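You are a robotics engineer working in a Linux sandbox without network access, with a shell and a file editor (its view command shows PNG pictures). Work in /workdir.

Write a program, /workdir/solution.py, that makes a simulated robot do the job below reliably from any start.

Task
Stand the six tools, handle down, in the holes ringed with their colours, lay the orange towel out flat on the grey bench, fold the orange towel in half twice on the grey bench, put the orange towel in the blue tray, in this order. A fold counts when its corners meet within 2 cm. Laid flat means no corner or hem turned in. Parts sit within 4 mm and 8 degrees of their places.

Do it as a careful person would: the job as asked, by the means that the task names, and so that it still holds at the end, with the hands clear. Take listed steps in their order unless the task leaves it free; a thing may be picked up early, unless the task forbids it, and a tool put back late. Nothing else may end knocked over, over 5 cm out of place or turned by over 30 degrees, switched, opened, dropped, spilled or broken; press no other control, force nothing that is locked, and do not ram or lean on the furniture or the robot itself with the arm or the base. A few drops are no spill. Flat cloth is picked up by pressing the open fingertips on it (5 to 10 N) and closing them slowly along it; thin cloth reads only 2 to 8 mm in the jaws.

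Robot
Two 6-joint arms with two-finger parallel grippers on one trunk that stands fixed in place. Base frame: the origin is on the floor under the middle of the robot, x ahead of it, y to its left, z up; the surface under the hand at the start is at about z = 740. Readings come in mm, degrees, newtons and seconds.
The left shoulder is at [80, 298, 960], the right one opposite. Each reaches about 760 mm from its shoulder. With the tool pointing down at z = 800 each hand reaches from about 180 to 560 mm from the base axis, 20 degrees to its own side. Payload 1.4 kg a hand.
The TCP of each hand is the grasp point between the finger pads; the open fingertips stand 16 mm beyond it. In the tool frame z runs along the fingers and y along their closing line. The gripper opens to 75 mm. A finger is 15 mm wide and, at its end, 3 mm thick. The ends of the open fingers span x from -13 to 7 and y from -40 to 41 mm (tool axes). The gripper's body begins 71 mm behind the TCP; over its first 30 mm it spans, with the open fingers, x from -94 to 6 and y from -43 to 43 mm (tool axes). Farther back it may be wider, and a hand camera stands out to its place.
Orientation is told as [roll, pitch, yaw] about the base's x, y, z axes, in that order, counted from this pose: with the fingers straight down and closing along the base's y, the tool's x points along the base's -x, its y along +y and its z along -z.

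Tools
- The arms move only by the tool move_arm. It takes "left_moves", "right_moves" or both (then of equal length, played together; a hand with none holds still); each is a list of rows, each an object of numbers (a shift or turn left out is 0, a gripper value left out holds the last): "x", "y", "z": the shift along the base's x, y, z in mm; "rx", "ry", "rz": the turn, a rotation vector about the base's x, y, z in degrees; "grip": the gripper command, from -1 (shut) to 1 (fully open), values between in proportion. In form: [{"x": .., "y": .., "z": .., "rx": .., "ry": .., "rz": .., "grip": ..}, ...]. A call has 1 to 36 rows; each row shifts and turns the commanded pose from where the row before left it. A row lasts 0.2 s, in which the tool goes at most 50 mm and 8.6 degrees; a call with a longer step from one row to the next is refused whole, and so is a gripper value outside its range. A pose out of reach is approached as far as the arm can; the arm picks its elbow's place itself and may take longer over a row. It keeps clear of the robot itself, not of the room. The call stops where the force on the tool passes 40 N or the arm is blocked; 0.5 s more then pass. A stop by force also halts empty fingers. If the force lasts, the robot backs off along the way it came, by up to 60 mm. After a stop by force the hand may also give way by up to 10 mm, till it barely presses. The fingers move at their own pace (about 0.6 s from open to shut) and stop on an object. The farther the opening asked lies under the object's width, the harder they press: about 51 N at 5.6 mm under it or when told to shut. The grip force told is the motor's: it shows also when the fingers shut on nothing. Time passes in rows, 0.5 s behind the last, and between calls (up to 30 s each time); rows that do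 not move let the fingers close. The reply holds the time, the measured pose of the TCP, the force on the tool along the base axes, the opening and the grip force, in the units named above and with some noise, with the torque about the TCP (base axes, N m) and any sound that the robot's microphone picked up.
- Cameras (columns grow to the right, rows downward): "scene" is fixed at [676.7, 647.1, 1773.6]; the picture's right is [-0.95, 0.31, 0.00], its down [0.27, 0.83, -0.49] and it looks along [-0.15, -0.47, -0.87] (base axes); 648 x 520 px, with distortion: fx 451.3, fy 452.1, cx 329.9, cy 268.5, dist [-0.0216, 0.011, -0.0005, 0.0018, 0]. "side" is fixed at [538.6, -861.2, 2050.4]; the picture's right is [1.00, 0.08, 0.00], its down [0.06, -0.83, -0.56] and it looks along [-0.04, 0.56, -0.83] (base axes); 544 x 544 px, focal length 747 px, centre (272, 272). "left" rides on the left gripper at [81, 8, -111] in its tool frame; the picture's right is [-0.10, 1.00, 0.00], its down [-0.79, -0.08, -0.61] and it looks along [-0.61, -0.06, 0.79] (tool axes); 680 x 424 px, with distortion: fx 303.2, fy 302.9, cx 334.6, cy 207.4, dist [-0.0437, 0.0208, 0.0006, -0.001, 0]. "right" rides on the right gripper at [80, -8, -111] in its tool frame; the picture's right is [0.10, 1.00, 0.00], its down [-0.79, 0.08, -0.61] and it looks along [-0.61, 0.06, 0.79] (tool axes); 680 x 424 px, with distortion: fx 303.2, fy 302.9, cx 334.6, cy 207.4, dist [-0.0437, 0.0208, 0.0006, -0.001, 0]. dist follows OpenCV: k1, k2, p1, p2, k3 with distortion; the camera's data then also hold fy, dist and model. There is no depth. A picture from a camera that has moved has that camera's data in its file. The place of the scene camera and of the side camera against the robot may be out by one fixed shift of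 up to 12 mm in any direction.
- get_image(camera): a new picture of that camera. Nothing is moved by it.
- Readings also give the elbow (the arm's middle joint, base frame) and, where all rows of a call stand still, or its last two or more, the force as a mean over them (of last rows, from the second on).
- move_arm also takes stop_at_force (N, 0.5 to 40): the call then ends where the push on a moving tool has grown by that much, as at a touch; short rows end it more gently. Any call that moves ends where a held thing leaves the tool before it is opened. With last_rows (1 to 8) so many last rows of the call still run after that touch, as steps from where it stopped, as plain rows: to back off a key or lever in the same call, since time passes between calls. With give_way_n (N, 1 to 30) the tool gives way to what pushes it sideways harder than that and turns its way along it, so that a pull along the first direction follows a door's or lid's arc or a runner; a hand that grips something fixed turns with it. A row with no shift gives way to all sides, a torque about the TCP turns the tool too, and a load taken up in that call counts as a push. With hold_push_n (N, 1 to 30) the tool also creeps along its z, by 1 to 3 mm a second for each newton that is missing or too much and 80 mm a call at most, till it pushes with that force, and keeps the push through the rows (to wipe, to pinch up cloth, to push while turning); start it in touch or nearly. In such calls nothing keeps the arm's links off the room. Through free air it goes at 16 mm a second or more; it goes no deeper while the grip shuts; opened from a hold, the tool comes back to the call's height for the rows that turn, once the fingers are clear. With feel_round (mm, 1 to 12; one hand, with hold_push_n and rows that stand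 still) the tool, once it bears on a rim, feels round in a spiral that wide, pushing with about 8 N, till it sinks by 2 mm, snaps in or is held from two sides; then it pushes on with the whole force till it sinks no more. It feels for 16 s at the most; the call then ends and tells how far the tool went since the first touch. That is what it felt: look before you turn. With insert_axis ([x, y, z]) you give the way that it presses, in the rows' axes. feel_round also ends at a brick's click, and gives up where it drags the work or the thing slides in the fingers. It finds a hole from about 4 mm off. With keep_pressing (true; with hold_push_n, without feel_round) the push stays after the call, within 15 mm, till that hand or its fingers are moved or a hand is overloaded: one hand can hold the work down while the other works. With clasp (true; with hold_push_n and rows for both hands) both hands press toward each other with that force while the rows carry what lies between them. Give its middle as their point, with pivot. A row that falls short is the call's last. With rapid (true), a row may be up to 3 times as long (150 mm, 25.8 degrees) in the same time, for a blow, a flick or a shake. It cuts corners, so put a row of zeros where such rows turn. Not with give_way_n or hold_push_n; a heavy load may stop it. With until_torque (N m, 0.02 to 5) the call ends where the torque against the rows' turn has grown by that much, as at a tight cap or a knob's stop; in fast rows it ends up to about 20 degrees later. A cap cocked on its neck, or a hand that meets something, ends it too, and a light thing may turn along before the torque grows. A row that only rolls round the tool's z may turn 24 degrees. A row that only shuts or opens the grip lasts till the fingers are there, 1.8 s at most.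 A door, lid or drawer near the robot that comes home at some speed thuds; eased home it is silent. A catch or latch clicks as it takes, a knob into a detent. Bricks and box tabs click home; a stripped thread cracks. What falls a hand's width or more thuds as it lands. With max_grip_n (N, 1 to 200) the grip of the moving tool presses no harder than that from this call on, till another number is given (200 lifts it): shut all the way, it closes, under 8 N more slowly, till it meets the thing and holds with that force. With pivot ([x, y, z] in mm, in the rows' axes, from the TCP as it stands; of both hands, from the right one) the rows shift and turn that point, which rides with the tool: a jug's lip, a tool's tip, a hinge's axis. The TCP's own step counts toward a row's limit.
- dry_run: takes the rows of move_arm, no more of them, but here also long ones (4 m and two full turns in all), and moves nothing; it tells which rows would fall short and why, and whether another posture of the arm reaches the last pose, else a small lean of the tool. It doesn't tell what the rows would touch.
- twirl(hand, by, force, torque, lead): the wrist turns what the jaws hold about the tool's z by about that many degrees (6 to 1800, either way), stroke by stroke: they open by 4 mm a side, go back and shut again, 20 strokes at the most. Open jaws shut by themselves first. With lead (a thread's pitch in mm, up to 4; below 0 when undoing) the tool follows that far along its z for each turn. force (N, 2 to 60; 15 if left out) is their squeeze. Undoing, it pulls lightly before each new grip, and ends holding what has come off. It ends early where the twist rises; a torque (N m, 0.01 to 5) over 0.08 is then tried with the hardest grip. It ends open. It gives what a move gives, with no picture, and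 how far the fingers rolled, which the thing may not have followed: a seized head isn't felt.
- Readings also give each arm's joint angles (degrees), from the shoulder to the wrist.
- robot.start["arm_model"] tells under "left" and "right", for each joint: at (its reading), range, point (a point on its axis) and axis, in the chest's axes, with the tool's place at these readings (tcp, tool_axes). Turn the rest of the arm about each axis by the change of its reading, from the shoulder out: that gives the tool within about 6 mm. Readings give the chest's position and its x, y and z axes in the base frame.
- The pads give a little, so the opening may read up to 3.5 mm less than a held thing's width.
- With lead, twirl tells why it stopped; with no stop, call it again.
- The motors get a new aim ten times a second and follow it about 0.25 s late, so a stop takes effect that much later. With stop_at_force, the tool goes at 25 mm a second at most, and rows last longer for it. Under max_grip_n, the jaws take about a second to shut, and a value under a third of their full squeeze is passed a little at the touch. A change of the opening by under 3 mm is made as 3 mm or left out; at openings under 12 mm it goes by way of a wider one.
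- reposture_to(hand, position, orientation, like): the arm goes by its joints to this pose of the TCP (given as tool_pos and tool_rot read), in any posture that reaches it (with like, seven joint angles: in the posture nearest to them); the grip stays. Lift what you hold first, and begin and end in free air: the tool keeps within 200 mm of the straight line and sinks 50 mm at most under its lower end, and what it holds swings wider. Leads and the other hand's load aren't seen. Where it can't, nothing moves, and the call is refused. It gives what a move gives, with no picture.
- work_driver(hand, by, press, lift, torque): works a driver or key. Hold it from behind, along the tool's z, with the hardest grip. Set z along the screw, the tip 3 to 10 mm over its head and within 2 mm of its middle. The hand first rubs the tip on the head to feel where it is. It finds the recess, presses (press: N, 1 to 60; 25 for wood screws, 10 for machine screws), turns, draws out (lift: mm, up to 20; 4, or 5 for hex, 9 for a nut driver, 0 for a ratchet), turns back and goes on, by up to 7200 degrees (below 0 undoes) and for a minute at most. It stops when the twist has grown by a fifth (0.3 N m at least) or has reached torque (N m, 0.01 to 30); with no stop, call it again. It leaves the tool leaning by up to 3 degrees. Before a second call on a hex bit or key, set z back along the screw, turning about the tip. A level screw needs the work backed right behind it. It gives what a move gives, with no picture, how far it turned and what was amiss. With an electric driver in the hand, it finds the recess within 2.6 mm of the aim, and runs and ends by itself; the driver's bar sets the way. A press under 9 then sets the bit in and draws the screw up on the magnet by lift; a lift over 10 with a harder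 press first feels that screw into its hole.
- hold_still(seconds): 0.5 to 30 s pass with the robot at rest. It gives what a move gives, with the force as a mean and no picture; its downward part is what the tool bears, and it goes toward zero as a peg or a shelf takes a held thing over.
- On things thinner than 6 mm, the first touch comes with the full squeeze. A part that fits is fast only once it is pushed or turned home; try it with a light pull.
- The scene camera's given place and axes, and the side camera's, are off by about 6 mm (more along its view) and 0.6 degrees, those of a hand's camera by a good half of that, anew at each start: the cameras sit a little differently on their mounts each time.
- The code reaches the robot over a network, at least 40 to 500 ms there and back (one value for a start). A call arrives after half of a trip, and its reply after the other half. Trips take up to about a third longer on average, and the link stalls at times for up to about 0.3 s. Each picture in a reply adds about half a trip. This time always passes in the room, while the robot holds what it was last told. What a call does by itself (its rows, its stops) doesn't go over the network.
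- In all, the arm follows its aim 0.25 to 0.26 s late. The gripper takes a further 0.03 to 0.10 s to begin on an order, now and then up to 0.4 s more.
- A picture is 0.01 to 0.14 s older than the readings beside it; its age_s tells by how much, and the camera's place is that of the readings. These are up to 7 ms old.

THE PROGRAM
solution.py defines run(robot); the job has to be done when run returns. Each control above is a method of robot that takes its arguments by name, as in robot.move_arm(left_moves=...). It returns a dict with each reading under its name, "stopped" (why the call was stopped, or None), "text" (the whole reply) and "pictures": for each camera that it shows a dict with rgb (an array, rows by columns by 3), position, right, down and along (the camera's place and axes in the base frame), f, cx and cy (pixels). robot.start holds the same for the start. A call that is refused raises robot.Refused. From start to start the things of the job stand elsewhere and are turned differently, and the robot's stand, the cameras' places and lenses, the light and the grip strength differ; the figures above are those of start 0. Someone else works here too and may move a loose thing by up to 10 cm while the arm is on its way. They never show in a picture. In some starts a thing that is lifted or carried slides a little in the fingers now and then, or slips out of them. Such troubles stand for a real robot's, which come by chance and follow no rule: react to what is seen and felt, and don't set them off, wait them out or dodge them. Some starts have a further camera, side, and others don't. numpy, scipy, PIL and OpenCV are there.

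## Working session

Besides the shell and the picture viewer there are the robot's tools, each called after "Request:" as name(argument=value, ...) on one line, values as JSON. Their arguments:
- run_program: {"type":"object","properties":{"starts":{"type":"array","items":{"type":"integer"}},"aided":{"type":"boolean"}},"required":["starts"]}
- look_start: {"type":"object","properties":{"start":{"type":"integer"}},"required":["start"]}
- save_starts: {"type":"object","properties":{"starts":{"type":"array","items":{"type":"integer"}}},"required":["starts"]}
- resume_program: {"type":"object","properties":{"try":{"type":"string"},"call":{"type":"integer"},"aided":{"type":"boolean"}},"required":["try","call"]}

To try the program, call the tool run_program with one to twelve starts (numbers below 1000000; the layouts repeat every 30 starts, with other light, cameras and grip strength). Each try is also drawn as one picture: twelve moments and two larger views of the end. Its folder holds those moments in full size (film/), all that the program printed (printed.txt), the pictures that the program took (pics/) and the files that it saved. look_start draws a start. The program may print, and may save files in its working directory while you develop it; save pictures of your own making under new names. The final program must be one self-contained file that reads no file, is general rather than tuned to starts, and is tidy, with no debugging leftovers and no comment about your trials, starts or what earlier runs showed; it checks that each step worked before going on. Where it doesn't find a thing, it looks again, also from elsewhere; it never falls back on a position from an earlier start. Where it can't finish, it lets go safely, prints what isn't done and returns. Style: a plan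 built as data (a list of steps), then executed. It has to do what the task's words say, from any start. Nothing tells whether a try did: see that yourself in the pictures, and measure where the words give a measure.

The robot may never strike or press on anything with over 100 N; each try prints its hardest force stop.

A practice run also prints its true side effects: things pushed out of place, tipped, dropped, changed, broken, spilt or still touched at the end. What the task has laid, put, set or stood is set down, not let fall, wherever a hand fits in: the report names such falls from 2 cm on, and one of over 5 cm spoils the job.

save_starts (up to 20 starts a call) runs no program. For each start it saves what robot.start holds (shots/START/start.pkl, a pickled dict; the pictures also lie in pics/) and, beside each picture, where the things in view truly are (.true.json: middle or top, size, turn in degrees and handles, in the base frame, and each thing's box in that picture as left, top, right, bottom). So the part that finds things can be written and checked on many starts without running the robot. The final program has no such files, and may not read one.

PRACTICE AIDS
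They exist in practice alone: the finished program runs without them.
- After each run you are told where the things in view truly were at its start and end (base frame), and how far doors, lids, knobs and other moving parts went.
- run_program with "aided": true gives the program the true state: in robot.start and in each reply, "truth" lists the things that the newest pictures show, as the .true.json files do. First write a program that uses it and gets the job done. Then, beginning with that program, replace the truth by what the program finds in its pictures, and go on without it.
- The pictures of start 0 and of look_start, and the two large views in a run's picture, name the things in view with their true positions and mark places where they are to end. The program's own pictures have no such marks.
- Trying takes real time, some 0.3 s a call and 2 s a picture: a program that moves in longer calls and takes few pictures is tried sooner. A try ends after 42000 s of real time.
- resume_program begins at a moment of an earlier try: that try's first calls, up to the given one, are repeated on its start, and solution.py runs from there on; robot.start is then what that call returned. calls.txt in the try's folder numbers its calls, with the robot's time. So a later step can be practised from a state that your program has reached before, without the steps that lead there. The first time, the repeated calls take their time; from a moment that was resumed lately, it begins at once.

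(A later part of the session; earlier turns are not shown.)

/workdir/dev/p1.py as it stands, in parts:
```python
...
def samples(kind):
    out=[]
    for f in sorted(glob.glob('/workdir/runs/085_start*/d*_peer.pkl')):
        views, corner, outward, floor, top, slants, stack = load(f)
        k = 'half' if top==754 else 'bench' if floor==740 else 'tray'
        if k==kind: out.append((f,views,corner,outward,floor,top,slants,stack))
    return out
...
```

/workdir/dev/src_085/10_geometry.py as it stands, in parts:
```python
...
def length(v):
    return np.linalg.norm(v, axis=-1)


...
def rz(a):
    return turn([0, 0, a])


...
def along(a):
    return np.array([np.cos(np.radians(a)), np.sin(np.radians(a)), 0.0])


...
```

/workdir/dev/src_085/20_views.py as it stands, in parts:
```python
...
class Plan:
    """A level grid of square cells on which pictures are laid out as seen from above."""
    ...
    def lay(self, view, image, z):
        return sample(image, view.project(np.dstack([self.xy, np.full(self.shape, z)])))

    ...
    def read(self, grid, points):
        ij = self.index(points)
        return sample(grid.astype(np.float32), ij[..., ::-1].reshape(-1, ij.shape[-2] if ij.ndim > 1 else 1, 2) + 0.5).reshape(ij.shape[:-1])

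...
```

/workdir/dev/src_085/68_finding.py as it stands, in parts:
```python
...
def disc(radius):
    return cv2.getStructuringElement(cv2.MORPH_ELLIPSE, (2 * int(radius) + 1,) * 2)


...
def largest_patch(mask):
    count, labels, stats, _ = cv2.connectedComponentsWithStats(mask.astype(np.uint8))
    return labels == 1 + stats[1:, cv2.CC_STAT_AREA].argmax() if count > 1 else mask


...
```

```bash
cd /workdir; cat dev/s2.py | head -50; python3 dev/s2.py 085 | cut -c1-260
```

```text
import sys,re,glob,numpy as np,json
np.set_printoptions(precision=0,suppress=True,linewidth=200)
num=lambda s:np.array([float(x) for x in re.findall(r'-?\d+\.?\d*',s)])
I=lambda a:str(np.round(a).astype(int).tolist()).replace(' ','')
for which in (1,2):
  print('FOLD',which)
  for run in sys.argv[1:]:
   for d in sorted(glob.glob(f'/workdir/runs/{run}_start*'),key=lambda d:int(d.split('start')[-1])):
    step=None; var=''
    for l in open(d+'/log.txt'):
        m=re.match(r'\s*([\d.]+) #(\d+)\s+(\S+)(.*)',l)
        if not m: continue
        t,n,key,rest=m.groups()
        if key=='STEP': step=1 if rest.endswith('in half') else 2 if rest.endswith('again') else None; got={}
        if key=='FOLDVAR': var=rest
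        if step!=which: continue
        if key in('held','down'): h,c=rest.split('|'); got[key]=num(h),np.array(json.loads(c))
        if key in('DONE','NOT') and 'down' in got:
            C=np.array(json.loads(rest.split('| ')[-1])); h=got['held'][0]; v,D=got['down']
            tl=np.append(v[0:2]+v[2:4],0); tr=np.append(v[6:8]+v[8:10],0)
            s='%s %s %s held L%s %.1f R%s %.1f miss L%s R%s gap %d>%d'%(d.split('/')[-1].replace('_start',':'),var,key[0],I(h[:2]),h[3],I(h[4:6]),h[7],I(v[2:4]),I(v[8:10]),v[12],v[13])
            if which==1: s+=' | down A%s B%s | end A%s B%s'%(I(D[1]-[*D[0,:2],740]),I(D[3]-[*D[2,:2],740]),I(C[1]-[*C[0,:2],740]),I(C[3]-[*C[2,:2],740]))
            else: s+=' | down B2%s B1%s | end A2%s B2%s B1%s'%(I(D[3]-[*D[0,:2],740]),I(D[2]-[*D[0,:2],740]),I(C[1,:2]-C[0,:2]),I(C[3]-[*C[0,:2],740]),I(C[2]-[*C[0,:2],740]))
            print(s)
FOLD 1
085:121  D held L[21,-26] 4.0 R[24,24] 3.8 miss L[-1,-1] R[-1,1] gap 236>248 | down A[-43,9,21] B[-41,30,43] | end A[1,9,9] B[1,19,10]
085:124  D held L[23,-21] 4.0 R[25,21] 3.1 miss L[0,-1] R[0,2] gap 244>255 | down A[-35,11,20] B[-33,41,47] | end A[1,10,14] B[9,14,6]
085:124  D held L[25,-24] 6.5 R[24,21] 4.3 miss L[-1,0] R[0,2] gap 242>252 | down A[-39,6,16] B[-41,27,43] | end A[1,6,18] B[20,18,3]
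085:130  D held L[27,-25] 4.8 R[21,22] 7.7 miss L[0,-2] R[1,2] gap 233>250 | down A[-44,12,21] B[-34,33,40] | end A[14,-2,9] B[4,14,9]
085:130  D held L[24,-21] 4.3 R[19,26] 4.6 miss L[1,-2] R[2,1] gap 235>245 | down A[-37,6,18] B[-41,20,44] | end A[-45,10,15] B[-11,24,43]
085:131  D held L[19,-23] 6.1 R[16,19] 3.5 miss L[0,-2] R[0,2] gap 242>250 | down A[-38,8,29] B[-42,24,43] | end A[2,5,10] B[2,11,14]
085:131  D held L[20,-26] 4.1 R[21,24] 4.9 miss L[5,-4] R[2,2] gap 231>247 | down A[-23,-4,48] B[-43,18,21] | end A[5,5,20] B[1,14,21]
085:132  D held L[23,-21] 4.2 R[21,25] 4.2 miss L[1,-2] R[0,0] gap 238>245 | down A[-37,10,20] B[-52,40,41] | end A[-3,13,13] B[7,21,9]
085:132  D held L[22,-19] 5.1 R[23,20] 3.5 miss L[-1,0] R[1,1] gap 245>252 | down A[-41,9,14] B[-39,34,43] | end A[-5,8,16] B[-1,18,9]
085:133  D held L[24,-26] 4.8 R[21,19] 4.1 miss L[0,-1] R[1,0] gap 239>252 | down A[-41,7,23] B[-42,16,25] | end A[-11,10,22] B[2,15,11]
085:134  D held L[19,-24] 4.1 R[22,17] 4.8 miss L[-1,0] R[1,1] gap 246>258 | down A[-37,4,17] B[-42,27,51] | end A[2,4,14] B[4,12,10]
085:134  D held L[20,-23] 6.7 R[19,21] 4.8 miss L[2,-2] R[0,0] gap 243>253 | down A[-40,6,22] B[-43,16,29] | end A[-18,8,24] B[2,14,12]
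085:136  D held L[22,-22] 4.5 R[21,23] 3.5 miss L[1,-1] R[-2,0] gap 239>249 | down A[-35,-1,36] B[-34,25,36] | end A[2,9,8] B[-3,12,10]
085:186  D held L[25,-23] 3.0 R[24,20] 4.4 miss L[0,-1] R[2,2] gap 245>255 | down A[-40,-13,40] B[-41,22,37] | end A[-6,4,8] B[19,21,7]
085:186  D held L[22,-21] 4.1 R[21,21] 3.7 miss L[0,-1] R[-1,1] gap 243>254 | down A[-40,10,20] B[-41,38,47] | end A[0,9,12] B[12,15,3]
085:189  D held L[20,-21] 4.2 R[22,21] 4.2 miss L[3,-3] R[5,2] gap 246>260 | down A[-39,6,20] B[-40,23,37] | end A[0,7,13] B[3,10,10]
085:189  D held L[20,-27] 5.2 R[22,21] 3.8 miss L[0,-2] R[1,1] gap 241>254 | down A[-36,-5,38] B[-41,25,50] | end A[-3,1,9] B[1,11,9]
085:195  D held L[19,-23] 4.3 R[26,22] 4.3 miss L[1,-2] R[1,2] gap 241>255 | down A[-40,5,20] B[-35,18,21] | end A[-1,9,17] B[11,20,21]
085:199  D held L[21,-20] 6.2 R[22,24] 5.0 miss L[1,-2] R[0,1] gap 236>255 | down A[-42,9,17] B[-43,24,49] | end A[-5,12,12] B[8,16,6]
FOLD 2
085:121  D held L[44,-29] 8.2 R[40,23] 7.0 miss L[-1,-1] R[0,0] gap 147>155 | down B2[-20,8,53] B1[-25,5,42] | end A2[12,0] B2[13,-4,15] B1[-6,0,23]
085:124  D held L[45,-25] 10.8 R[38,25] 7.8 miss L[0,-1] R[-1,1] gap 139>147 | down B2[-29,1,62] B1[-38,5,31] | end A2[10,-3] B2[15,-5,19] B1[-1,-1,25]
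085:124  D held L[46,-25] 8.7 R[40,25] 7.4 miss L[0,-1] R[0,1] gap 150>139 | down B2[-21,6,39] B1[-24,32,26] | end A2[8,-2] B2[7,-2,18] B1[-7,25,38]
085:130  D held L[49,-27] 8.9 R[40,27] 7.7 miss L[0,0] R[0,1] gap 137>141 | down B2[-43,0,62] B1[-52,-1,29] | end A2[1,-14] B2[5,-10,21] B1[-17,-10,24]
085:130  D held L[45,-26] 9.8 R[37,24] 7.9 miss L[0,0] R[1,2] gap 127>135 | down B2[-37,28,66] B1[-40,4,50] | end A2[9,51] B2[11,30,31] B1[-12,-8,18]
085:131  D held L[45,-27] 7.8 R[44,25] 7.0 miss L[-1,0] R[-1,1] gap 143>136 | down B2[-36,11,59] B1[-43,-6,38] | end A2[5,-1] B2[5,-10,14] B1[-14,-9,29]
085:131  D held L[42,-22] 11.0 R[42,25] 7.0 miss L[1,-1] R[-1,1] gap 143>151 | down B2[-34,3,58] B1[-45,1,29] | end A2[4,-2] B2[10,0,13] B1[-8,0,30]
085:132  D held L[43,-22] 10.9 R[43,24] 6.4 miss L[0,-2] R[-2,1] gap 140>148 | down B2[-25,7,50] B1[-29,7,37] | end A2[12,1] B2[14,-8,17] B1[1,-4,25]
085:132  D held L[46,-28] 8.0 R[39,25] 7.0 miss L[-1,0] R[0,1] gap 148>152 | down B2[-28,3,57] B1[-39,-1,28] | end A2[9,4] B2[12,0,18] B1[-2,-5,25]
085:133  D held L[45,-25] 6.5 R[39,24] 7.5 miss L[0,-1] R[0,2] gap 143>151 | down B2[-17,5,54] B1[-27,12,28] | end A2[13,4] B2[21,2,18] B1[4,14,36]
085:134  D held L[41,-23] 11.3 R[39,21] 8.4 miss L[2,-2] R[1,2] gap 149>157 | down B2[-25,-1,65] B1[-34,-2,32] | end A2[6,-1] B2[32,7,15] B1[16,4,23]
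085:134  D held L[40,-22] 12.5 R[36,21] 8.4 miss L[0,-2] R[2,3] gap 152>160 | down B2[-35,0,43] B1[-37,-5,33] | end A2[9,12] B2[11,1,27] B1[-3,-6,27]
085:136  D held L[44,-24] 10.9 R[38,24] 7.7 miss L[1,-1] R[0,2] gap 144>152 | down B2[-23,6,62] B1[-33,3,30] | end A2[8,-1] B2[29,1,15] B1[7,-1,31]
085:186  D held L[43,-24] 10.7 R[38,23] 6.3 miss L[1,-1] R[-1,2] gap 148>156 | down B2[-25,16,55] B1[-33,26,31] | end A2[6,6] B2[21,5,15] B1[1,24,42]
085:186  D held L[44,-24] 9.2 R[39,20] 7.0 miss L[2,-1] R[0,1] gap 142>150 | down B2[-30,-2,40] B1[-31,8,39] | end A2[8,-1] B2[23,-8,16] B1[8,0,24]
085:189  N held L[48,-33] 8.0 R[40,25] 7.3 miss L[0,0] R[2,0] gap 149>142 | down B2[-23,24,61] B1[-34,7,33] | end A2[4,-2] B2[24,3,18] B1[2,1,26]
085:189  D held L[46,-28] 8.8 R[38,23] 8.0 miss L[-2,0] R[1,2] gap 156>160 | down B2[-27,25,61] B1[-38,12,31] | end A2[0,2] B2[20,1,17] B1[0,3,27]
085:195  D held L[41,-24] 9.2 R[38,22] 7.9 miss L[2,-1] R[0,1] gap 134>142 | down B2[-6,-17,60] B1[-39,0,29] | end A2[10,2] B2[19,-15,3] B1[9,-7,33]
085:199  D held L[46,-28] 8.5 R[39,20] 8.8 miss L[0,0] R[0,0] gap 130>138 | down B2[-35,-4,58] B1[-44,3,26] | end A2[12,4] B2[8,-8,23] B1[-6,-2,37]
```

```bash
cd /workdir; cat dev/src/74_flatten.py; python3 dev/v.py 085 121 124 | cut -c1-200 | head -120
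```

```text
# ---------------------------------------------------------------- laying the towel flat
# Hung by one corner, the towel shows the opposite one; held by both and trailed, it shows the other two.
# Held by a hem and trailed, it lays the opposite hem out clean. Places are given against the workplace.

EDGE_INSET = TIP_DEPTH / np.sqrt(2)
# Throws: how far out and how high the hands are, row by row. They swing the hanging towel out and drop it, so that its end cannot tuck under.
THROW_END = (168, 490), (202, 497), (278, 500), (320, 500), (318, 495), (280, 460), (247, 396), (220, 325), (197, 290)
THROW_FLAPS = (330, 290), (283, 275), (243, 252), (208, 220), (173, 187), (138, 155), (100, 120)
THROW_NEAR = (298, 422), (290, 431), (216, 427), (138, 434), (135, 435), (188, 371), (209, 297), (216, 236), (222, 213)
THROW_FAR = (180, 420), (235, 426), (320, 432), (375, 430), (375, 420), (345, 385), (310, 315), (275, 245), (230, 195), (195, 170)
HEM_SPAN = 250.0  # between hands that hold a short hem taut by its corners


def find_towel(scene, views):
    """The towel's footprint in the views or, failing that, as the hands see it from other places."""
    for xy in ((450, -250), (600, -50), (450, 250), (300, 60), (450, -480), None):
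        footprint = towel_footprint(views)
        if footprint.box() is not None:
            return footprint
        if xy:
            arm = scene.rig.left if xy[1] > 0 else scene.rig.right
            withdraw(scene.rig)
            views = [look(scene, arm.name)] if look_at(scene.rig, arm, at_height(xy, BENCH), 430) else []
    raise Failure('it is nowhere to be seen')


def pick_up(scene, footprint):
    """Takes the towel by a tip or, if it lies folded or tips have not served, by its upper layer; returns the hand that has it."""
    rig, middle = scene.rig, at_height(footprint.cells.mean(0), BENCH)
    ends = [footprint.end_toward(a) for a in range(0, 360, 45)] + footprint.tips()
    within = [Tip(end.point + 50 * along(end.inward), end.inward, SHAPELESS) for end in ends]
    scene.pickups += 1
    layered = scene.pickups % 4 == 0 or footprint.is_packet()
    for tips in [ends] * (not layered) + [within, [Tip(middle, a, SHAPELESS) for a in range(0, 360, 90)]]:
        options = [(tip_pose(scene, arm, tip)[0] + 400 * tip.flaw - 0.6 * length(tip.point - middle) + 60 * (arm is rig.left)
                    + layered * 0.5 * (tip.point - middle) @ along(135), arm, tip) for tip in tips for arm in (rig.right, rig.left)]
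        _, arm, tip = min(options, key=lambda option: option[0])
        try:
            take_tip(scene, arm, tip)
            return arm
        except Failure as failure:
            LOG('TROUBLE', failure, CORNERS())
            put_down(scene, [arm])
            travel(scene, {arm: rest_pose(arm)})
    raise Failure('neither hand gets hold of the towel')


def throw(scene, ways, rows):
    """Plays a throw; ways turns its rows into the hands' ways."""
    draw(scene, ways(rows[:1]), speed=110, rest=6)
    LOG('  hang', *[arm.width for arm in scene.rig.arms.values()], CORNERS())
    t = _STATE['t']
    draw(scene, ways(rows[1:]), speed=None)
    LOG('  thrown', _STATE['t'] - t, len(rows), *[tips_of(arm.pose) - at_height(scene.workplace, BENCH) for arm in ways(rows)], CORNERS())


def side_by_side(scene, y, gap, inward, rows):
    """Both hands' ways through these distances and heights; the cloth runs from the right hand in the inward heading, and mirrored from the left."""
    return {arm: [((x, y + arm.side * gap / 2, height), -inward * arm.side) for x, height in rows] for arm in scene.rig.arms.values()}


def stretch(scene):
    """Lifts the towel with both hands and draws them apart until it is taut; returns how far apart they are then."""
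    def span():
        return length(tips_of(scene.rig.left.pose) - tips_of(scene.rig.right.pose))

    draw(scene, side_by_side(scene, -25, np.clip(span(), 215, 380), 90, [(200, 200), (270, 300)]), rest=0)
    for gap in (285, 380, 470):
        if gap > span() + 30:
            draw(scene, side_by_side(scene, -25, gap, 90, [(270, 300)]), speed=70, rest=2)
            LOG('  stretch', gap, span(), *[x for arm in scene.rig.arms.values() for x in (arm.width, arm.force)], CORNERS())
            if span() < gap - 18:
                break
    return span()


def trail(scene, arm):
    """Lets the towel hang from one hand and trails it on the bench; returns its end or, if that hung short, its cleanest tip."""
    other, inward = scene.rig.other(arm), -40 * arm.side

    def ways(rows):
        return {arm: [(np.array([25, 170 * arm.side, height]) + out * along(inward), inward) for out, height in rows]}

    travel(scene, {other: rest_pose(other)}, rest=0)
    draw(scene, ways([(230, 250), (THROW_END[0][0], 440)]), speed=150, rest=0)
    throw(scene, ways, THROW_END)
    draw(scene, ways([(0, 190)]))
    views = overview(scene, [other])
    DUMP('trail', views)
    footprint, hand = towel_footprint(views), at_height(tips_of(arm.pose), BENCH)
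    tips = [footprint.end_toward(inward)]
    LOG('  trail', tips_of(arm.pose), *tips[0], length(tips[0].point - hand), CORNERS())
    if length(tips[0].point - hand) < 300:
        tips += [tip for tip in footprint.tips() if length(tip.point - hand) > 130 and tip_pose(scene, other, tip)[0] < 120]
    return min(tips, key=lambda tip: 700 * tip.flaw - length(tip.point - hand))


def take_diagonal(scene, footprint):
    """Takes the towel by a tip, and then by its end, hand over hand, until they hold opposite corners; returns how far apart these are."""
    arm = pick_up(scene, footprint)
    for _ in range(4):
        other = scene.rig.other(arm)
        take_tip(scene, other, trail(scene, arm))
        span = stretch(scene)
        if span > 385:
            return span
        let_go(scene, {arm: [np.array([0, -10 * arm.side, 0]), np.array([0, 50 * arm.side, 50])]}, 50)
        arm = other
    raise Failure('the towel does not hang out')


def trade_corner(scene, span):
    """Trails the towel by its diagonal; the hand that is farther from the free corner then takes that one, which puts a short hem between the hands."""
    rig, middle = scene.rig, at_height((scene.workplace[0] + 240, 0), BENCH)
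    throw(scene, partial(side_by_side, scene, -25, span - 8, 90), THROW_FLAPS)
    draw(scene, side_by_side(scene, -scene.workplace[1], span - 15, 90, [(25, 75)]), speed=110, rest=3)
    views = [look(scene, name) for name in [*SIDES, *rig.fixed]]
    DUMP('tips', views)
    footprint = towel_footprint(views)
    tips = [tip for tip in footprint.tips() if length(tip.point - middle) < 170] + [footprint.end_toward(0, middle)]
    tip = min(tips, key=lambda tip: 400 * tip.flaw - tip.point[0])
    arm = max(rig.arms.values(), key=lambda arm: length(tips_of(arm.pose) - tip.point))
    LOG('  flaps', arm.name, [(t.point[:2].astype(int).tolist(), round(float(t.flaw), 2)) for t in tips], CORNERS())
    put_down(scene, [arm])
    take_tip(scene, arm, tip)


def near_hem(scene, footprint):
    """The left and the right tip of a short hem that lies toward the robot and in reach, or None."""
    rig, found = scene.rig, []
    tips = [tip for tip in footprint.tips() if tip.flaw < 0.4] + [footprint.end_toward(a) for a in (135, -135)]
    for left in tips:
        for right in tips:
            span, run = length(left.point - right.point), heading(right.point - left.point)
            angles = wrap(np.array([left.inward - run, run + 180 - right.inward]))
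            if 235 < span < 325 and abs(wrap(run + 90)) < 40 and abs(angles - 45).max() < 40:
                cost = max(tip_pose(scene, rig.left, left)[0], tip_pose(scene, rig.right, right)[0])
                LOG('  hem', left.point, right.point, span, angles, left.flaw, right.flaw, cost, footprint.area)
                found += [(left.flaw + right.flaw + (abs(span - 292) + abs(angles - 45).sum()) / 100, left, right)] * bool(cost < 150)
    return min(found, key=lambda hem: hem[0])[1:] if found and footprint.area > 0.55 * TOWEL_LENGTH * TOWEL_WIDTH else None


def lay_near(scene, inward):
    """Throws the towel toward the robot by the held hem, so that the other hem lies clean and near."""
    ways = partial(side_by_side, scene, -25, HEM_SPAN, inward)
    draw(scene, ways([(230, 200), (THROW_NEAR[0][0], 380)]), rest=0)
    throw(scene, ways, THROW_NEAR)
    draw(scene, ways([(335, 190), (335, 35)]))
    LOG('  AWAY', 2, scene.workplace, CORNERS())
    let_go(scene, dict.fromkeys(scene.rig.arms.values(), [8 * UP, 110 * UP]), 50)


def lay_far(scene):
    """Throws the towel out by the held hem, and draws it flat toward the robot."""
    ways = partial(side_by_side, scene, -4, HEM_SPAN, 20)
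    draw(scene, ways([(171, 200), (THROW_FAR[0][0], 380)]), rest=0)
    throw(scene, ways, THROW_FAR)
    draw(scene, side_by_side(scene, -4, HEM_SPAN, 45, [(EDGE_INSET + 55, 45), (EDGE_INSET, 10)]), speed=90, rest=2)
    LOG('  TOWARD', 3, scene.workplace, CORNERS())
    let_go(scene, {arm: [np.array([-3, 3 * arm.side, 6]), np.array([-12, 12 * arm.side, 70])] for arm in scene.rig.arms.values()}, 40)


def smooth(scene):
    """Strokes that end of the spread towel outward which is farther from where it should lie."""
    rig, corners = scene.rig, scene.towel
    shifts = rectangle(scene.workplace + [TOWEL_LENGTH / 2 - 2, 0], 0, (TOWEL_LENGTH / 2 + 8, TOWEL_WIDTH / 2 + 2)) - corners
    shifts[:, 0] = [min(shifts[0, 0], -3), min(shifts[1, 0], -3), max(shifts[2, 0], 3), max(shifts[3, 0], 3)]
    strokes = {}
    for arm, k in zip((rig.left, rig.right), max(([0, 1], [3, 2]), key=lambda end: length(shifts[end]).max())):
        inward, across = unit(corners[3 - k] - corners[k]), unit(corners[k ^ 1] - corners[k])
        points, shift = corners[k] + 35 * across + np.outer(np.arange(40, 200, 5), inward), shifts[k] * min(1, 65 / length(shifts[k]))
        point = points[(length(points + shift - arm_base(arm.side)[:2]) < SLIDE_REACH).argmax()]
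        ends = [at_height(p, BENCH + LAYER) for p in (point, point + shift)]
        R = free_pose(scene, arm, max(ends, key=lambda p: length(p - arm_base(arm.side))), hand_axes(heading(ends[0] - arm_base(arm.side)) - 35 * arm.side), 0)[1]
        strokes[arm] = [(p, R) for p in ends]
    LOG('  SMOOTH', 'near' if k == 1 else 'far', *[x[0][:2] for s in strokes.values() for x in s], CORNERS())
    slide(scene, strokes)


def lies_flat(scene, views):
    """Whether the towel lies flat, and on the workplace."""
    return lies_as(FLAT, scene, views) and length(scene.towel[:2].mean(0) - scene.workplace) < 35 and abs(frame_yaw(scene.towel)) < 6


def lay_flat(scene):
    """Spreads the towel out on the workplace, whatever state it is in.

    A spread towel is smoothed and a near hem is thrown out; if that does not do, the towel is turned end for end, and at last taken up anew."""
    arms, hems, strokes = list(scene.rig.arms.values()), 0, 0
    for _ in range(30):
        views = make_room(scene)
        if lies_flat(scene, views):
            return
        LOG('UNFLAT', REPORT())
        if _STATE['t'] > VAR.get('until', 1e9): break
        footprint = find_towel(scene, views)
        strokes = strokes + 1 if strokes < 4 and lies_as(SPREAD, scene, views) and length(scene.towel[:2].mean(0) - scene.workplace) < 90 else 0
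        scene.tray_touched = True
        try:
            if strokes:
                smooth(scene)
                continue
            hem = near_hem(scene, footprint) if hems < 7 else None
            hems = hems + 1 if hem else 0
            if not hem:
                trade_corner(scene, take_diagonal(scene, footprint))
                lay_near(scene, 160)
            elif all([take_tip(scene, arm, tip) for arm, tip in zip(arms, hem)]) and hems % 4:
                lay_far(scene)
            else:
                lay_near(scene, 20)
        except TROUBLES as failure:
            print('Taking the towel up again: %s.' % failure)
            LOG('TROUBLE', failure, CORNERS(), '' if isinstance(failure, Failure) else traceback.format_exc())
            put_down(scene, arms)
    raise Failure('it does not come to lie flat')
121: tray |0.3 R2:13/f0.18/w4.0 REPLY {'stopped': 'stopped in row 7 (right hand): the held thing left the t !the towel is not in the right hand!
    REPLY {'left hand out of reach, approached as far as the arm can': 'row 22  |0.34 R2:8/f0.03/w3.8 trail397 L0:10/f0.12/w4.6 S470>462 flaps L3:12/f0.10/w5.0 A2(83,41 w295 z19 76%) |0.76 L0:7/f0.03/
    pinch/w4.0,3.8 <DONE #358 t674 0.51 760.0 [286. 305.   9.  19. 277. 296.]>
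    <DONE #374 t708 0.52 755.0 [288. 305.   9.  17. 279. 296.]>
    pinch/w8.2,7.0 <DONE #403 t763 0.27 774.0 [ 4. 18. 12. 19. 14.  6.]>
    pinch/w12.8 <DONE #433 t831 0.27 777.0 [12. 29.  5. 24. 11. 24.]>
    |0.27 R2:113/f0.13/w7.0 trail50 !the left hand cannot get at the towel!
    |0.19 pinch/w14.2 trail115 L3:106/f0.80/w6.5 S285>222 trail208 R0:101/f0.20/w6.5 S285>251 trail221 L0:10/f0.07/w4.6 S285>283 S380>369 S470>414 flaps L3:56/f0.18/w4.3 A2(156,258 w290 z20 51%) |0.52
    |0.36 R2:10/f0.11/w3.8 trail353 L0:43/f0.80/w6.1 S380>376 S470>446 flaps L3:12/f0.10/w4.0 A2(83,65 w295 z14 73%) |0.73 !it does not come to lie flat! <NOT #729 t1513 0.73 772.0 [296. 420. 277. 304
    tray
124: |0.3 R2:13/f0.15/w3.1 trail361 L0:38/f0.80/w7.4 S470>443 flaps L3:12/f0.05/w4.0 A2(75,62 w294 z11 76%) |0.77 L0:13/f0.08/w3.7 R1:6/f0.03/w4.7 T3(393,378 w292 z5 87%) |0.88 |0.99 <DONE #345 t576 0
    pinch/w4.0,3.1 <DONE #375 t630 0.51 757.0 [291. 305.  10.  17. 281. 295.]>
    <DONE #390 t661 0.5 756.0 [290. 303.  10.  13. 280. 293.]>
    pinch/w10.8,7.8 <DONE #420 t711 0.27 776.0 [ 5. 11. 10. 16. 16.  1.]>
    pinch/w11.5 <DONE #447 t769 0.27 770.0 [ 3. 11.  7. 14. 10.  4.]>
    |0.27 R1:7/f0.36/w6.5 trail192 L3:142/f0.21/w4.7 S285>274 S380>328 trail194 R1:12/f0.04/w3.7 S285>275 S380>329 trail356 L3:9/f0.05/w5.0 S470>451 flaps L0:13/f0.18/w4.3 A2(76,69 w291 z11 77%) |0.77
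    pinch/w6.5,4.3 <DONE #735 t1367 0.52 760.0 [297. 279.   6.  27. 303. 285.]>
    <DONE #752 t1401 0.51 761.0 [297. 277.   6.  28. 303. 283.]>
    pinch/w8.7,7.4 <DONE #783 t1452 0.26 785.0 [26.  7.  8. 30. 31.  1.]>
    pinch/w10.5 <DONE #813 t1513 0.26 781.0 [22. 36. 31. 16. 12.  5.]>
    REPLY {'right hand out of reach, approached as far as the arm can': 'row 2
```

```bash
cd /workdir; python3 - <<'EOF'
import re,glob
# time spent per 'lay the towel flat' phase (first and later)
for run in ('085','084','083'):
  for d in sorted(glob.glob(f'/workdir/runs/{run}_start*')):
    out=[];t0=None
    for l in open(d+'/log.txt'):
        m=re.match(r'\s*([\d.]+) #(\d+)\s+(STEP|DONE|NOT DONE) (.*)',l)
        if not m: continue
        t=float(m[1])
        if m[3]=='STEP' and 'flat' in m[4] and t0 is None: t0=t
        if m[3]=='DONE' and 'flat' in m[4]: out.append(int(t-t0)); t0=None
    print(d[-12:],out, '' if t0 is None else 'open %d'%(t-t0))
EOF
python3 dev/v.py 085 130 131 132 134 186 189| cut -c1-420 | grep -v "pinch/w[0-9.,]* <DONE" | grep -v "^ *<DONE"
```

```text
085_start121 [287] open 711
085_start124 [227, 546] 
085_start130 [275, 503] 
085_start131 [231, 434] 
085_start132 [224, 455] 
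085_start133 [786] 
085_start134 [343, 435] 
085_start136 [718] 
085_start186 [287, 506] 
085_start189 [235, 329] 
085_start195 [496] 
085_start199 [686] 
084_start150 [277] open 285
084_start152 [226] open 263
084_start155 [534] 
084_start156 [213] open 353
084_start157 [227] open 427
084_start159 [238] open 317
084_start162 [230] open 284
084_start163 [222] open 312
084_start164 [232] open 330
084_start165 [230, 265] 
084_start167 [202, 375] 
084_start169 [] open 811
083_start121 [] 
083_start123 [251, 262] 
083_start124 [] 
083_start125 [359, 231] 
083_start128 [263] open 393
083_start130 [] 
083_start131 [] 
083_start132 [] 
083_start133 [] 
083_start134 [] 
083_start136 [] 
083_start138 [359, 217] 
130: REPLY {'stopped': 'stopped in row 10 (left hand): the held thing left the t !blue it has slipped out of the fingers!
    !blue it has moved!
    tray |0.3 R2:12/f0.13/w3.6 trail325 L0:46/f0.14/w3.4 S380>374 S470>445 flaps L3:10/f0.13/w4.3 A2(41,54 w293 z11 76%) |0.77 L0:9/f0.10/w4.3 R1:12/f0.10/w6.0 T3(409,385 w295 z5 96%) |0.99 |0.97 L0:9/f0.08/w2.9 R1:12/f0.13/w5.0 T3(415,386 w296 z5 97%) <DONE #416 t712 0.99 755.0 [287. 507. 402. 401. 486. 296.]>
    |0.27 R0:7/f0.80/w8.4 trail97 L3:80/f0.11/w4.3 S285>256 trail236 R0:8/f0.08/w0.0 !missed!
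    R0:12/f0.22/w5.0 S285>252 trail243 L2:9/f0.23/w4.6 REPLY {'stopped': 'stopped in row 3 (left hand): the held thing left the to !missed!
    L2:8/f0.22/w0.0 !missed!
    !the towel is not in the left hand!
    |0.22 REPLY {'right hand out of reach, approached as far as the arm can': 'row 1  R2:54/f0.31/w6.2 trail216 L3:53/f0.10/w5.5 S285>262 trail201 R0:10/f0.18/w2.4 S285>275 S380>320 trail363 L2:9/f0.19/w6.0 S470>458 flaps R3:13/f0.13/w3.6 A2(83,49 w287 z3 72%) |0.72 L1:15/f0.20/w4.3 R0:12/f0.05/w4.8 T3(348,371 w291 z13 87%) |0.9 <DONE #760 t1402 0.99 754.0 [292. 495. 393. 407. 497. 294.]>
    tray
131: tray |0.28 R2:23/f0.22/w3.5 trail391 L0:30/f0.28/w4.3 S470>457 flaps L3:8/f0.06/w4.1 A2(60,42 w294 z18 75%) |0.77 L0:10/f0.05/w4.6 R1:17/f0.09/w4.3 T3(392,327 w292 z10 88%) |0.9 <DONE #327 t570 0.97 754.0 [290. 486. 394. 401. 500. 294.]>
    |0.26 R2:139/f0.16/w6.4 trail329 !the left hand cannot get at the towel!
    |0.21 R3:97/f0.13/w2.9 trail218 L1:57/f0.16/w4.3 S285>282 S380>328 trail199 R0:18/f0.18/w4.6 S285>272 S380>305 trail320 L1:11/f0.05/w3.2 S380>374 S470>432 flaps L2:6/f0.15/w3.5 A2(63,99 w290 z14 63%) |0.66 L1:8/f0.08/w3.8 R0:33/f0.80/w2.9 A2(79,71 w294 z9 77%) |0.77 L2:12/f0.07/w3.8 R3:18/f0.09/w3.8 T3(415,360 w294 z16 95%) |0.98 <DONE #629 t1205 1.0 755.0 [295. 490. 401. 399. 500. 289.]>
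    tray
132: tray |0.28 R2:14/f0.10/w3.2 trail399 L0:5/f0.04/w3.5 S470>462 flaps L3:3/f0.18/w4.8 A2(66,43 w294 z8 76%) |0.76 L0:3/f0.09/w3.8 R1:10/f0.08/w5.4 T3(400,384 w294 z4 92%) |0.95 <DONE #311 t526 1.0 755.0 [288. 491. 403. 403. 503. 293.]>
    |0.26 R2:143/f0.27/w7.0 trail39 !the left hand cannot get at the towel!
    |0.24 R0:82/f0.15/w4.2 trail233 L0:52/f0.13/w3.5 S380>371 S470>427 flaps L3:1/f0.10/w4.2 A2(96,287 w239 z3 42%) |0.43 pinch/w0.6 !missed!
    pinch/w6.4 trail152 L0:1/f0.08/w3.8 S285>281 S380>361 trail334 R2:25/f0.28/w2.9 S380>372 S470>450 flaps L3:5/f0.13/w4.2 A2(89,72 w293 z15 72%) |0.72 L0:2/f0.07/w3.5 R1:12/f0.12/w4.5 T3(398,387 w294 z3 92%) |0.97 <DONE #637 t1178 0.99 752.0 [291. 496. 408. 409. 509. 293.]>
    tray
134: !the tray has moved!
    |0.3 R2:11/f0.09/w3.6 trail373 L0:55/f0.80/w7.7 S470>449 flaps L3:9/f0.10/w3.6 A2(75,58 w290 z20 76%) tray |0.76 L0:10/f0.05/w4.6 R1:22/f0.29/w4.6 T3(391,385 w295 z5 84%) |0.88 |0.97 |0.99 <DONE #350 t735 1.0 757.0 [290. 506. 407. 409. 498. 296.]>
    |0.25 R1:6/f0.12/w6.5 trail194 L3:39/f0.16/w12.5 S285>226 trail92 !the towel is not in view!
    |0.21 R2:57/f0.80/w6.7 trail253 L1:33/f0.10/w4.3 S380>327 trail282 R3:8/f0.08/w3.6 S380>374 S470>454 flaps L2:11/f0.11/w3.8 A2(59,77 w295 z4 80%) |0.8 L1:10/f0.05/w3.8 R0:3/f0.11/w3.8 T3(392,397 w293 z9 91%) |0.94 <DONE #625 t1406 0.99 755.0 [290. 507. 412. 393. 487. 292.]>
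    tray
186: REPLY {'stopped': 'stopped in row 3 (left hand): the arm was blocked (forea |0.3 R2:8/f0.14/w3.3 trail401 L0:0/f0.09/w4.1 S470>461 flaps L3:45/f0.80/w4.1 A2(87,77 w294 z8 71%) REPLY {'right hand out of reach, approached as far as the arm can': "row 1  |0.72 L0:3/f0.09/w4.4 R1:5/f0.10/w5.9 A2(85,93 w291 z16 76%) |0.77 L3:6/f0.15/w4.4 R2:5/f0.08/w2.2 T3(385,386 w292 z8 90%) |0.92 |0.98 <DONE #392 t662 1.0 757.0 [2
    |0.25 pinch/w7.0 trail200 L0:23/f0.11/w3.7 S285>278 S380>326 trail319 R2:1/f0.08/w3.7 S380>373 S470>459 flaps L1:55/f0.80/w4.4 A2(165,100 w291 z22 62%) |0.64 L0:11/f0.23/w4.8 R1:5/f0.12/w5.2 T3(341,340 w293 z11 80%) |0.82 |0.96 L0:5/f0.07/w4.1 R1:15/f0.80/w4.4 A2(87,101 w294 z13 74%) |0.75 L3:5/f0.03/w3.7 R2:5/f0.07/w4.1 T3(372,394 w294 z8 92%) |0.94 L3:5/f0.11/w5.2 R2:4/f0.08/w4.4 A2(85,81 w293 z16 72%) |0.76 L0
189: tray |0.3 R2:12/f0.18/w3.5 trail402 L0:5/f0.02/w4.2 S470>458 flaps L3:7/f0.16/w4.9 A2(59,58 w293 z13 78%) |0.78 L0:5/f0.08/w4.5 R1:10/f0.17/w4.2 T3(400,401 w294 z7 91%) |0.93 <DONE #448 t718 0.99 755.0 [286. 498. 400. 405. 495. 295.]>
    pinch/w8.0,7.3 <NOT #517 t848 0.27 787.0 [21.  4.  4. 22. 24.  2.]>
    |0.27 pinch/w5.6 trail258 L3:2/f0.11/w5.2 S285>257 trail351 R1:6/f0.11/w4.9 S380>374 S470>456 flaps L0:7/f0.21/w4.9 A2(63,55 w296 z9 77%) |0.77 L3:1/f0.09/w6.3 R2:9/f0.10/w3.8 A2(99,91 w289 z15 77%) |0.78 L0:4/f0.12/w4.2 R1:11/f0.15/w4.9 T3(430,391 w292 z3 94%) |0.96 <DONE #669 t1178 0.98 755.0 [286. 494. 410. 393. 496. 294.]>
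    tray !purple it is nowhere to be seen!
```

```bash
cd /workdir/dev; cat > p9.py <<'EOF'
from p1 import *
def outmost(plan, mask, way):
    out = plan.xy[mask] @ along(way)[:2]
    return plan.xy[mask][out > out.max() - 1].mean(0)
def corner_plan(view, corner, z):
    plan = Plan(corner[:2] - 75, corner[:2] + 75, 0.5)
    mask = (plan.lay(view, view.towel.astype(np.float32), z) > 0.5) & (length(plan.xy - corner[:2]) < 75)
    return plan, mask
def lc(view, corner, outward, top, k, r, add, lo):
    plan, stack = corner_plan(view, corner, top)
    shading = plan.lay(view, np.log(view.rgb[..., :2].astype(np.float32).sum(2) + 10), top)
    fine, coarse = (np.dstack(np.gradient(cv2.GaussianBlur(shading, (0, 0), s), plan.cell)) for s in (1.6, 5.6))
    steps = length(fine - coarse)
    even = steps < max(k * np.median(steps[stack]), lo)
    upper = largest_patch(cv2.morphologyEx((stack & even).astype(np.uint8), cv2.MORPH_OPEN, disc(r)) > 0)
    return np.array([outmost(plan, upper, outward)+add*along(outward)[:2]]+[outmost(plan, stack, outward+s) for s in (-28,0,28)])
S=samples('bench')+samples('tray')
rows=[]
for f,views,corner,outward,floor,top,slants,stack in S:
    R=rz(outward+45)[:2,:2]; q=(stack[:,:2]-stack[2,:2])@R; tr=cdist(q,q).max()
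    s='%s %s true %2.0f B2(%3.0f,%3.0f) |'%(f.split('start')[1][:8],'b' if floor==740 else 't',tr,*q[3])
    for k,r,add,lo in ((3.5,6,4,.008),(3.5,12,5.3,.008),(2.8,8,4.4,.006),(2.8,14,5.7,.006)):
        pts=lc(views[0],corner,outward,top,k,r,add,lo)
        s+=' (%3.0f,%3.0f) %2.0f'%(*((pts[2]-pts[0])@R),cdist(pts,pts).max())
    print(s)
EOF
python3 p9.py
```

```text
121/d049 b true 19 B2( 19, -2) | ( 24, -5) 25 ( 23, -5) 24 ( 24, -5) 25 ( 23, -5) 24
124/d047 b true 16 B2( 16, -3) | ( 17, -1) 18 ( 17, -3) 18 ( 17, -3) 19 ( 17, -4) 18
124/d096 b true 31 B2( 20,-23) | ( 25, -9) 27 ( 26, -9) 27 ( 28, -9) 30 ( 28, -8) 30
130/d052 b true 22 B2( 22,  2) | ( 19,  0) 22 ( 21, -0) 24 ( 22, -1) 25 ( 22, -0) 25
130/d100 b true 63 B2( 25, 37) | ( 14,  8) 40 ( 14,  8) 40 ( 15,  7) 40 ( 14,  8) 40
131/d048 b true 21 B2( 19, -2) | ( 19, -2) 20 ( 18, -2) 19 ( 19, -4) 20 ( 20, -4) 21
131/d091 b true 18 B2( 18, -0) | ( 20, -5) 20 ( 20, -5) 21 ( 23, -5) 24 ( 23, -5) 24
132/d044 b true 16 B2( 13, -3) | ( 14, -2) 14 ( 13, -3) 14 ( 14, -2) 15 ( 14, -3) 14
132/d087 b true 15 B2( 14,  5) | ( 15,  5) 18 ( 14,  4) 18 ( 15,  3) 18 ( 14,  4) 18
133/d070 b true 21 B2( 19, -9) | ( 25, -4) 26 ( 27, -3) 28 ( 27, -5) 28 ( 27, -5) 29
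134/d049 b true 33 B2( 16,  1) | ( 17,  1) 17 ( 17, -0) 18 ( 18, -1) 19 ( 18, -0) 18
134/d090 b true 22 B2( 15,  4) | ( 18,  7) 22 ( 18,  7) 21 ( 18,  7) 22 ( 18,  6) 21
136/d067 b true 29 B2( 22,  2) | ( 19,  4) 20 ( 19,  3) 19 ( 20,  2) 21 ( 19,  2) 19
186/d053 b true 28 B2( 23,-15) | ( -1,  3) 22 ( 28,-11) 30 ( -0,  2) 22 ( 26,-13) 29
186/d100 b true 24 B2( 15, -7) | ( 17, -8) 19 ( 18,-10) 20 ( 18,-10) 21 ( 18,-10) 21
189/d101 b true 20 B2( 20,  1) | ( 19, -3) 20 ( 18, -2) 20 ( 22, -3) 23 ( 21, -3) 23
195/d059 b true 24 B2( 10, -9) | ( 10, -8) 13 ( 10, -9) 13 ( 10,-12) 15 (  9,-12) 15
199/d066 b true 19 B2( 15, -4) | ( 17, -6) 18 ( 16, -5) 17 ( 24, -8) 26 ( 24, -6) 25
121/d054 t true 29 B2( 23,  7) | ( 25,  6) 27 ( 25,  6) 27 ( 26,  6) 27 ( 25,  5) 27
124/d052 t true 14 B2( 14,  1) | ( 16, -0) 19 ( 16, -1) 19 ( 17, -1) 20 ( 16, -2) 19
124/d101 t true 36 B2( 11,-12) | (  2, -2)  3 ( 11,-12) 16 ( 11,-12) 17 ( 11,-12) 16
130/d057 t true 19 B2( 19, -0) | ( 20, -1) 21 ( 20, -2) 21 ( 20, -2) 21 ( 20, -2) 21
130/d105 t true 69 B2( 31, 30) | ( 28, 14) 37 ( 29, 14) 37 ( 30, 13) 37 ( 29, 13) 37
131/d053 t true 33 B2( 21,  2) | ( 21,  1) 21 ( 20,  1) 21 ( 20,  0) 21 ( 20,  0) 21
131/d096 t true 15 B2( 15,  1) | ( 16,  0) 17 ( 16,  0) 18 ( 16, -0) 18 ( 17, -0) 18
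132/d049 t true 16 B2(  8,  4) | ( 10,  2) 13 ( 10,  2) 13 ( 11,  1) 14 ( 11,  1) 13
132/d092 t true 16 B2( 16,  3) | ( 15,  1) 16 ( 14,  1) 15 ( 17,  0) 18 ( 15, -1) 16
133/d075 t true 26 B2( 18, -7) | ( 18,-11) 21 ( 18,-10) 20 ( 18,-12) 21 ( 17,-11) 21
134/d054 t true 36 B2(  9, -4) | ( 10, -4) 11 (  9, -5) 11 ( 10, -5) 12 ( 10, -5) 11
134/d095 t true 35 B2( 34,  4) | ( 31,  2) 32 ( 30,  1) 30 ( 31,  2) 32 ( 30,  1) 30
136/d072 t true 26 B2( 16,  3) | ( 13,  1) 15 ( 13,  1) 15 ( 14,  1) 15 ( 13,  1) 15
186/d058 t true 25 B2( 18,  1) | (  1,  1)  7 ( 20, -2) 22 ( 20, -2) 22 ( 20, -2) 22
186/d105 t true 16 B2( 12, -2) | ( 11, -1) 12 ( 11, -2) 11 ( 12, -2) 13 ( 13, -3) 14
189/d106 t true 20 B2( 18,  2) | ( 17, -1) 19 ( 17, -0) 19 ( 20, -1) 22 ( 19, -1) 21
195/d064 t true 24 B2(  4,  5) | (  3,  1)  6 (  3,  1)  6 (  3,  1)  6 (  4,  1)  6
199/d071 t true 20 B2( 12, -3) | ( 15, -2) 23 ( 12, -6) 19 ( 14, -4) 22 ( 12, -7) 19
```

```bash
cd /workdir/dev; cat > /tmp/p10.py <<'EOF'
exec(open('/workdir/dev/p9.py').read().split("S=samples")[0])
S=samples('bench')+samples('tray')
for f,views,corner,outward,floor,top,slants,stack in S:
    R=rz(outward+45)[:2,:2]; q=(stack[:,:2]-stack[2,:2])@R; tr=cdist(q,q).max()
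    pts=lc(views[0],corner,outward,top,3.5,12,5.3,.008)
    s='%s %s true %2.0f A1(%3.0f,%3.0f) A2(%3.0f,%3.0f) top %2.0f |'%(f.split('start')[1][:8],'b' if floor==740 else 't',tr,*q[0],*q[1],cdist(pts,pts).max())
    if views[1] is not None:
      for dz,sw in ((-2,-27),(-2,-20),(-2,-35)):
        plan,m=corner_plan(views[1],pts[2],floor+dz); t=outmost(plan,m,outward+sw); P=np.vstack([pts,t])
        s+=' (%3.0f,%3.0f) %2.0f'%(*((t-pts[0])@R),cdist(P,P).max())
    print(s)
EOF
PYTHONPATH=. python3 /tmp/p10.py
```

```text
Traceback (most recent call last):
  File "/tmp/p10.py", line 1, in <module>
    exec(open('/workdir/dev/p9.py').read().split("S=samples")[0])
    ~~~~^^^^^^^^^^^^^^^^^^^^^^^^^^^^^^^^^^^^^^^^^^^^^^^^^^^^^^^^^
  File "<string>", line 1, in <module>
  File "/workdir/dev/p1.py", line 1, in <module>
    from env import *
  File "/workdir/dev/env.py", line 4, in <module>
    exec(compile(open(_f).read(), _f, 'exec'))
    ~~~~^^^^^^^^^^^^^^^^^^^^^^^^^^^^^^^^^^^^^^
  File "/workdir/dev/src/10_geometry.py", line 5, in <module>
    import cv2
ModuleNotFoundError: No module named 'cv2'
```

```bash
cd /workdir/dev; cp /tmp/p10.py p10.py; python3 p10.py
```

```text
121/d049 b true 19 A1(  6,  0) A2( 18,  1) top 24 | (  8, -4) 24 ( 11, -3) 24 (  7, -4) 24
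124/d047 b true 16 A1(  1,  1) A2( 11, -1) top 18 | ( -2, -1) 20 ( -1, -0) 19 ( -2, -1) 20
124/d096 b true 31 A1( 12,-23) A2( 21,-23) top 27 | ( 15,-10) 27 ( 16, -9) 27 ( 14,-10) 27
130/d052 b true 22 A1( 16, 12) A2( 18, -2) top 24 | ( 18,  3) 24 ( 18,  3) 24 ( 16,  3) 24
130/d100 b true 63 A1( 12,  7) A2( 24, 58) top 40 | ( 11,  8) 40 ( 11,  8) 40 ( 10,  8) 40
131/d048 b true 21 A1( 14,  8) A2( 19,  7) top 19 | ( 13, 11) 19 ( 14, 11) 19 ( 12, 11) 19
131/d091 b true 18 A1(  8, -0) A2( 12, -2) top 21 | (  9, -4) 21 (  9, -4) 21 (  7, -4) 21
132/d044 b true 16 A1( -1,  4) A2( 10,  6) top 14 | ( -5,  3) 19 ( -4,  3) 19 ( -6,  3) 20
132/d087 b true 15 A1(  2,  5) A2( 11,  9) top 18 | ( -1,  3) 18 ( -0,  4) 18 ( -3,  3) 18
133/d070 b true 21 A1( -2,-14) A2( 10, -9) top 28 | (  6,-13) 28 (  6,-12) 28 (  6,-13) 28
134/d049 b true 33 A1(-16, -2) A2(-11, -4) top 18 | (-17, -6) 35 (-16, -5) 34 (-18, -6) 36
134/d090 b true 22 A1(  4,  5) A2( 15, 16) top 21 | (  5,  4) 21 (  6,  4) 21 (  4,  4) 21
136/d067 b true 29 A1( -7,  1) A2(  1,  0) top 19 | (-10,  1) 29 ( -6,  3) 25 (-13,  1) 32
186/d053 b true 28 A1(  3,-24) A2(  8,-17) top 30 | (  7,-21) 30 (  8,-21) 30 (  4,-22) 30
186/d100 b true 24 A1( -8, -0) A2(  0, -1) top 20 | ( -8, -6) 27 ( -5, -4) 23 ( -9, -6) 28
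189/d101 b true 20 A1(  0, -3) A2(  0, -1) top 20 | ( -3,-11) 25 ( -2,-11) 24 ( -4,-11) 26
195/d059 b true 24 A1( -9,  7) A2(  1,  9) top 13 | ( 10, -9) 14 ( 10, -9) 14 (  9, -9) 13
199/d066 b true 19 A1(  6,  3) A2( 17,  9) top 17 | (  7, -1) 17 (  8, -0) 17 (  6, -1) 17
121/d054 t true 29 A1( 17, 17) A2( 22, 19) top 27 | ( 18, 20) 27 ( 19, 20) 28 ( 15, 19) 27
124/d052 t true 14 A1(  4,  1) A2( 11,  1) top 19 |
124/d101 t true 36 A1( -2, 22) A2( 10, -7) top 16 |
130/d057 t true 19 A1( 12, -2) A2( 15, 11) top 21 |
130/d105 t true 69 A1( 26, 16) A2( 30, 62) top 37 | ( -0,  6) 37 ( -0,  6) 37 ( -1,  6) 37
131/d053 t true 33 A1( 22, 17) A2( 26, 20) top 21 | ( 17, 10) 21 ( 17, 10) 21 ( 17, 10) 21
131/d096 t true 15 A1(  2,  1) A2(  6, -2) top 18 | (  1,  1) 18 (  1,  1) 18 ( -0,  1) 18
132/d049 t true 16 A1(  6, 15) A2( 11, 10) top 13 | (  8, 18) 19 ( 10, 18) 21 (  7, 17) 18
132/d092 t true 16 A1(  7, 11) A2( 13, 10) top 15 |
133/d075 t true 26 A1( -7,  1) A2(  7, -8) top 20 | ( -5,  3) 26 ( -5,  3) 26 (-54, -8) 72
134/d054 t true 36 A1(-27, -7) A2(-20, -4) top 11 |
134/d095 t true 35 A1( 13, 13) A2( 27, 17) top 30 |
136/d072 t true 26 A1(-10,  0) A2( -4,  1) top 15 |
186/d058 t true 25 A1( -7, -2) A2(  3, -2) top 22 | ( -6, -1) 28 ( -4,  0) 25 ( -7, -1) 28
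186/d105 t true 16 A1(  0,  9) A2( -3, -1) top 11 | ( -5, 10) 20 ( -4, 11) 20 ( -6, 10) 21
189/d106 t true 20 A1( -1,  7) A2(  2,  6) top 19 | ( -2,  6) 21 ( -1,  6) 20 ( -3,  6) 22
195/d064 t true 24 A1(-14, 19) A2( -2, 21) top  6 | (  3,  4)  6 (  3,  4)  6 (  3,  4)  6
199/d071 t true 20 A1(  8,  8) A2( 17, 11) top 19 | ( 16,  6) 19 ( 17,  6) 19 ( 15,  6) 19
```

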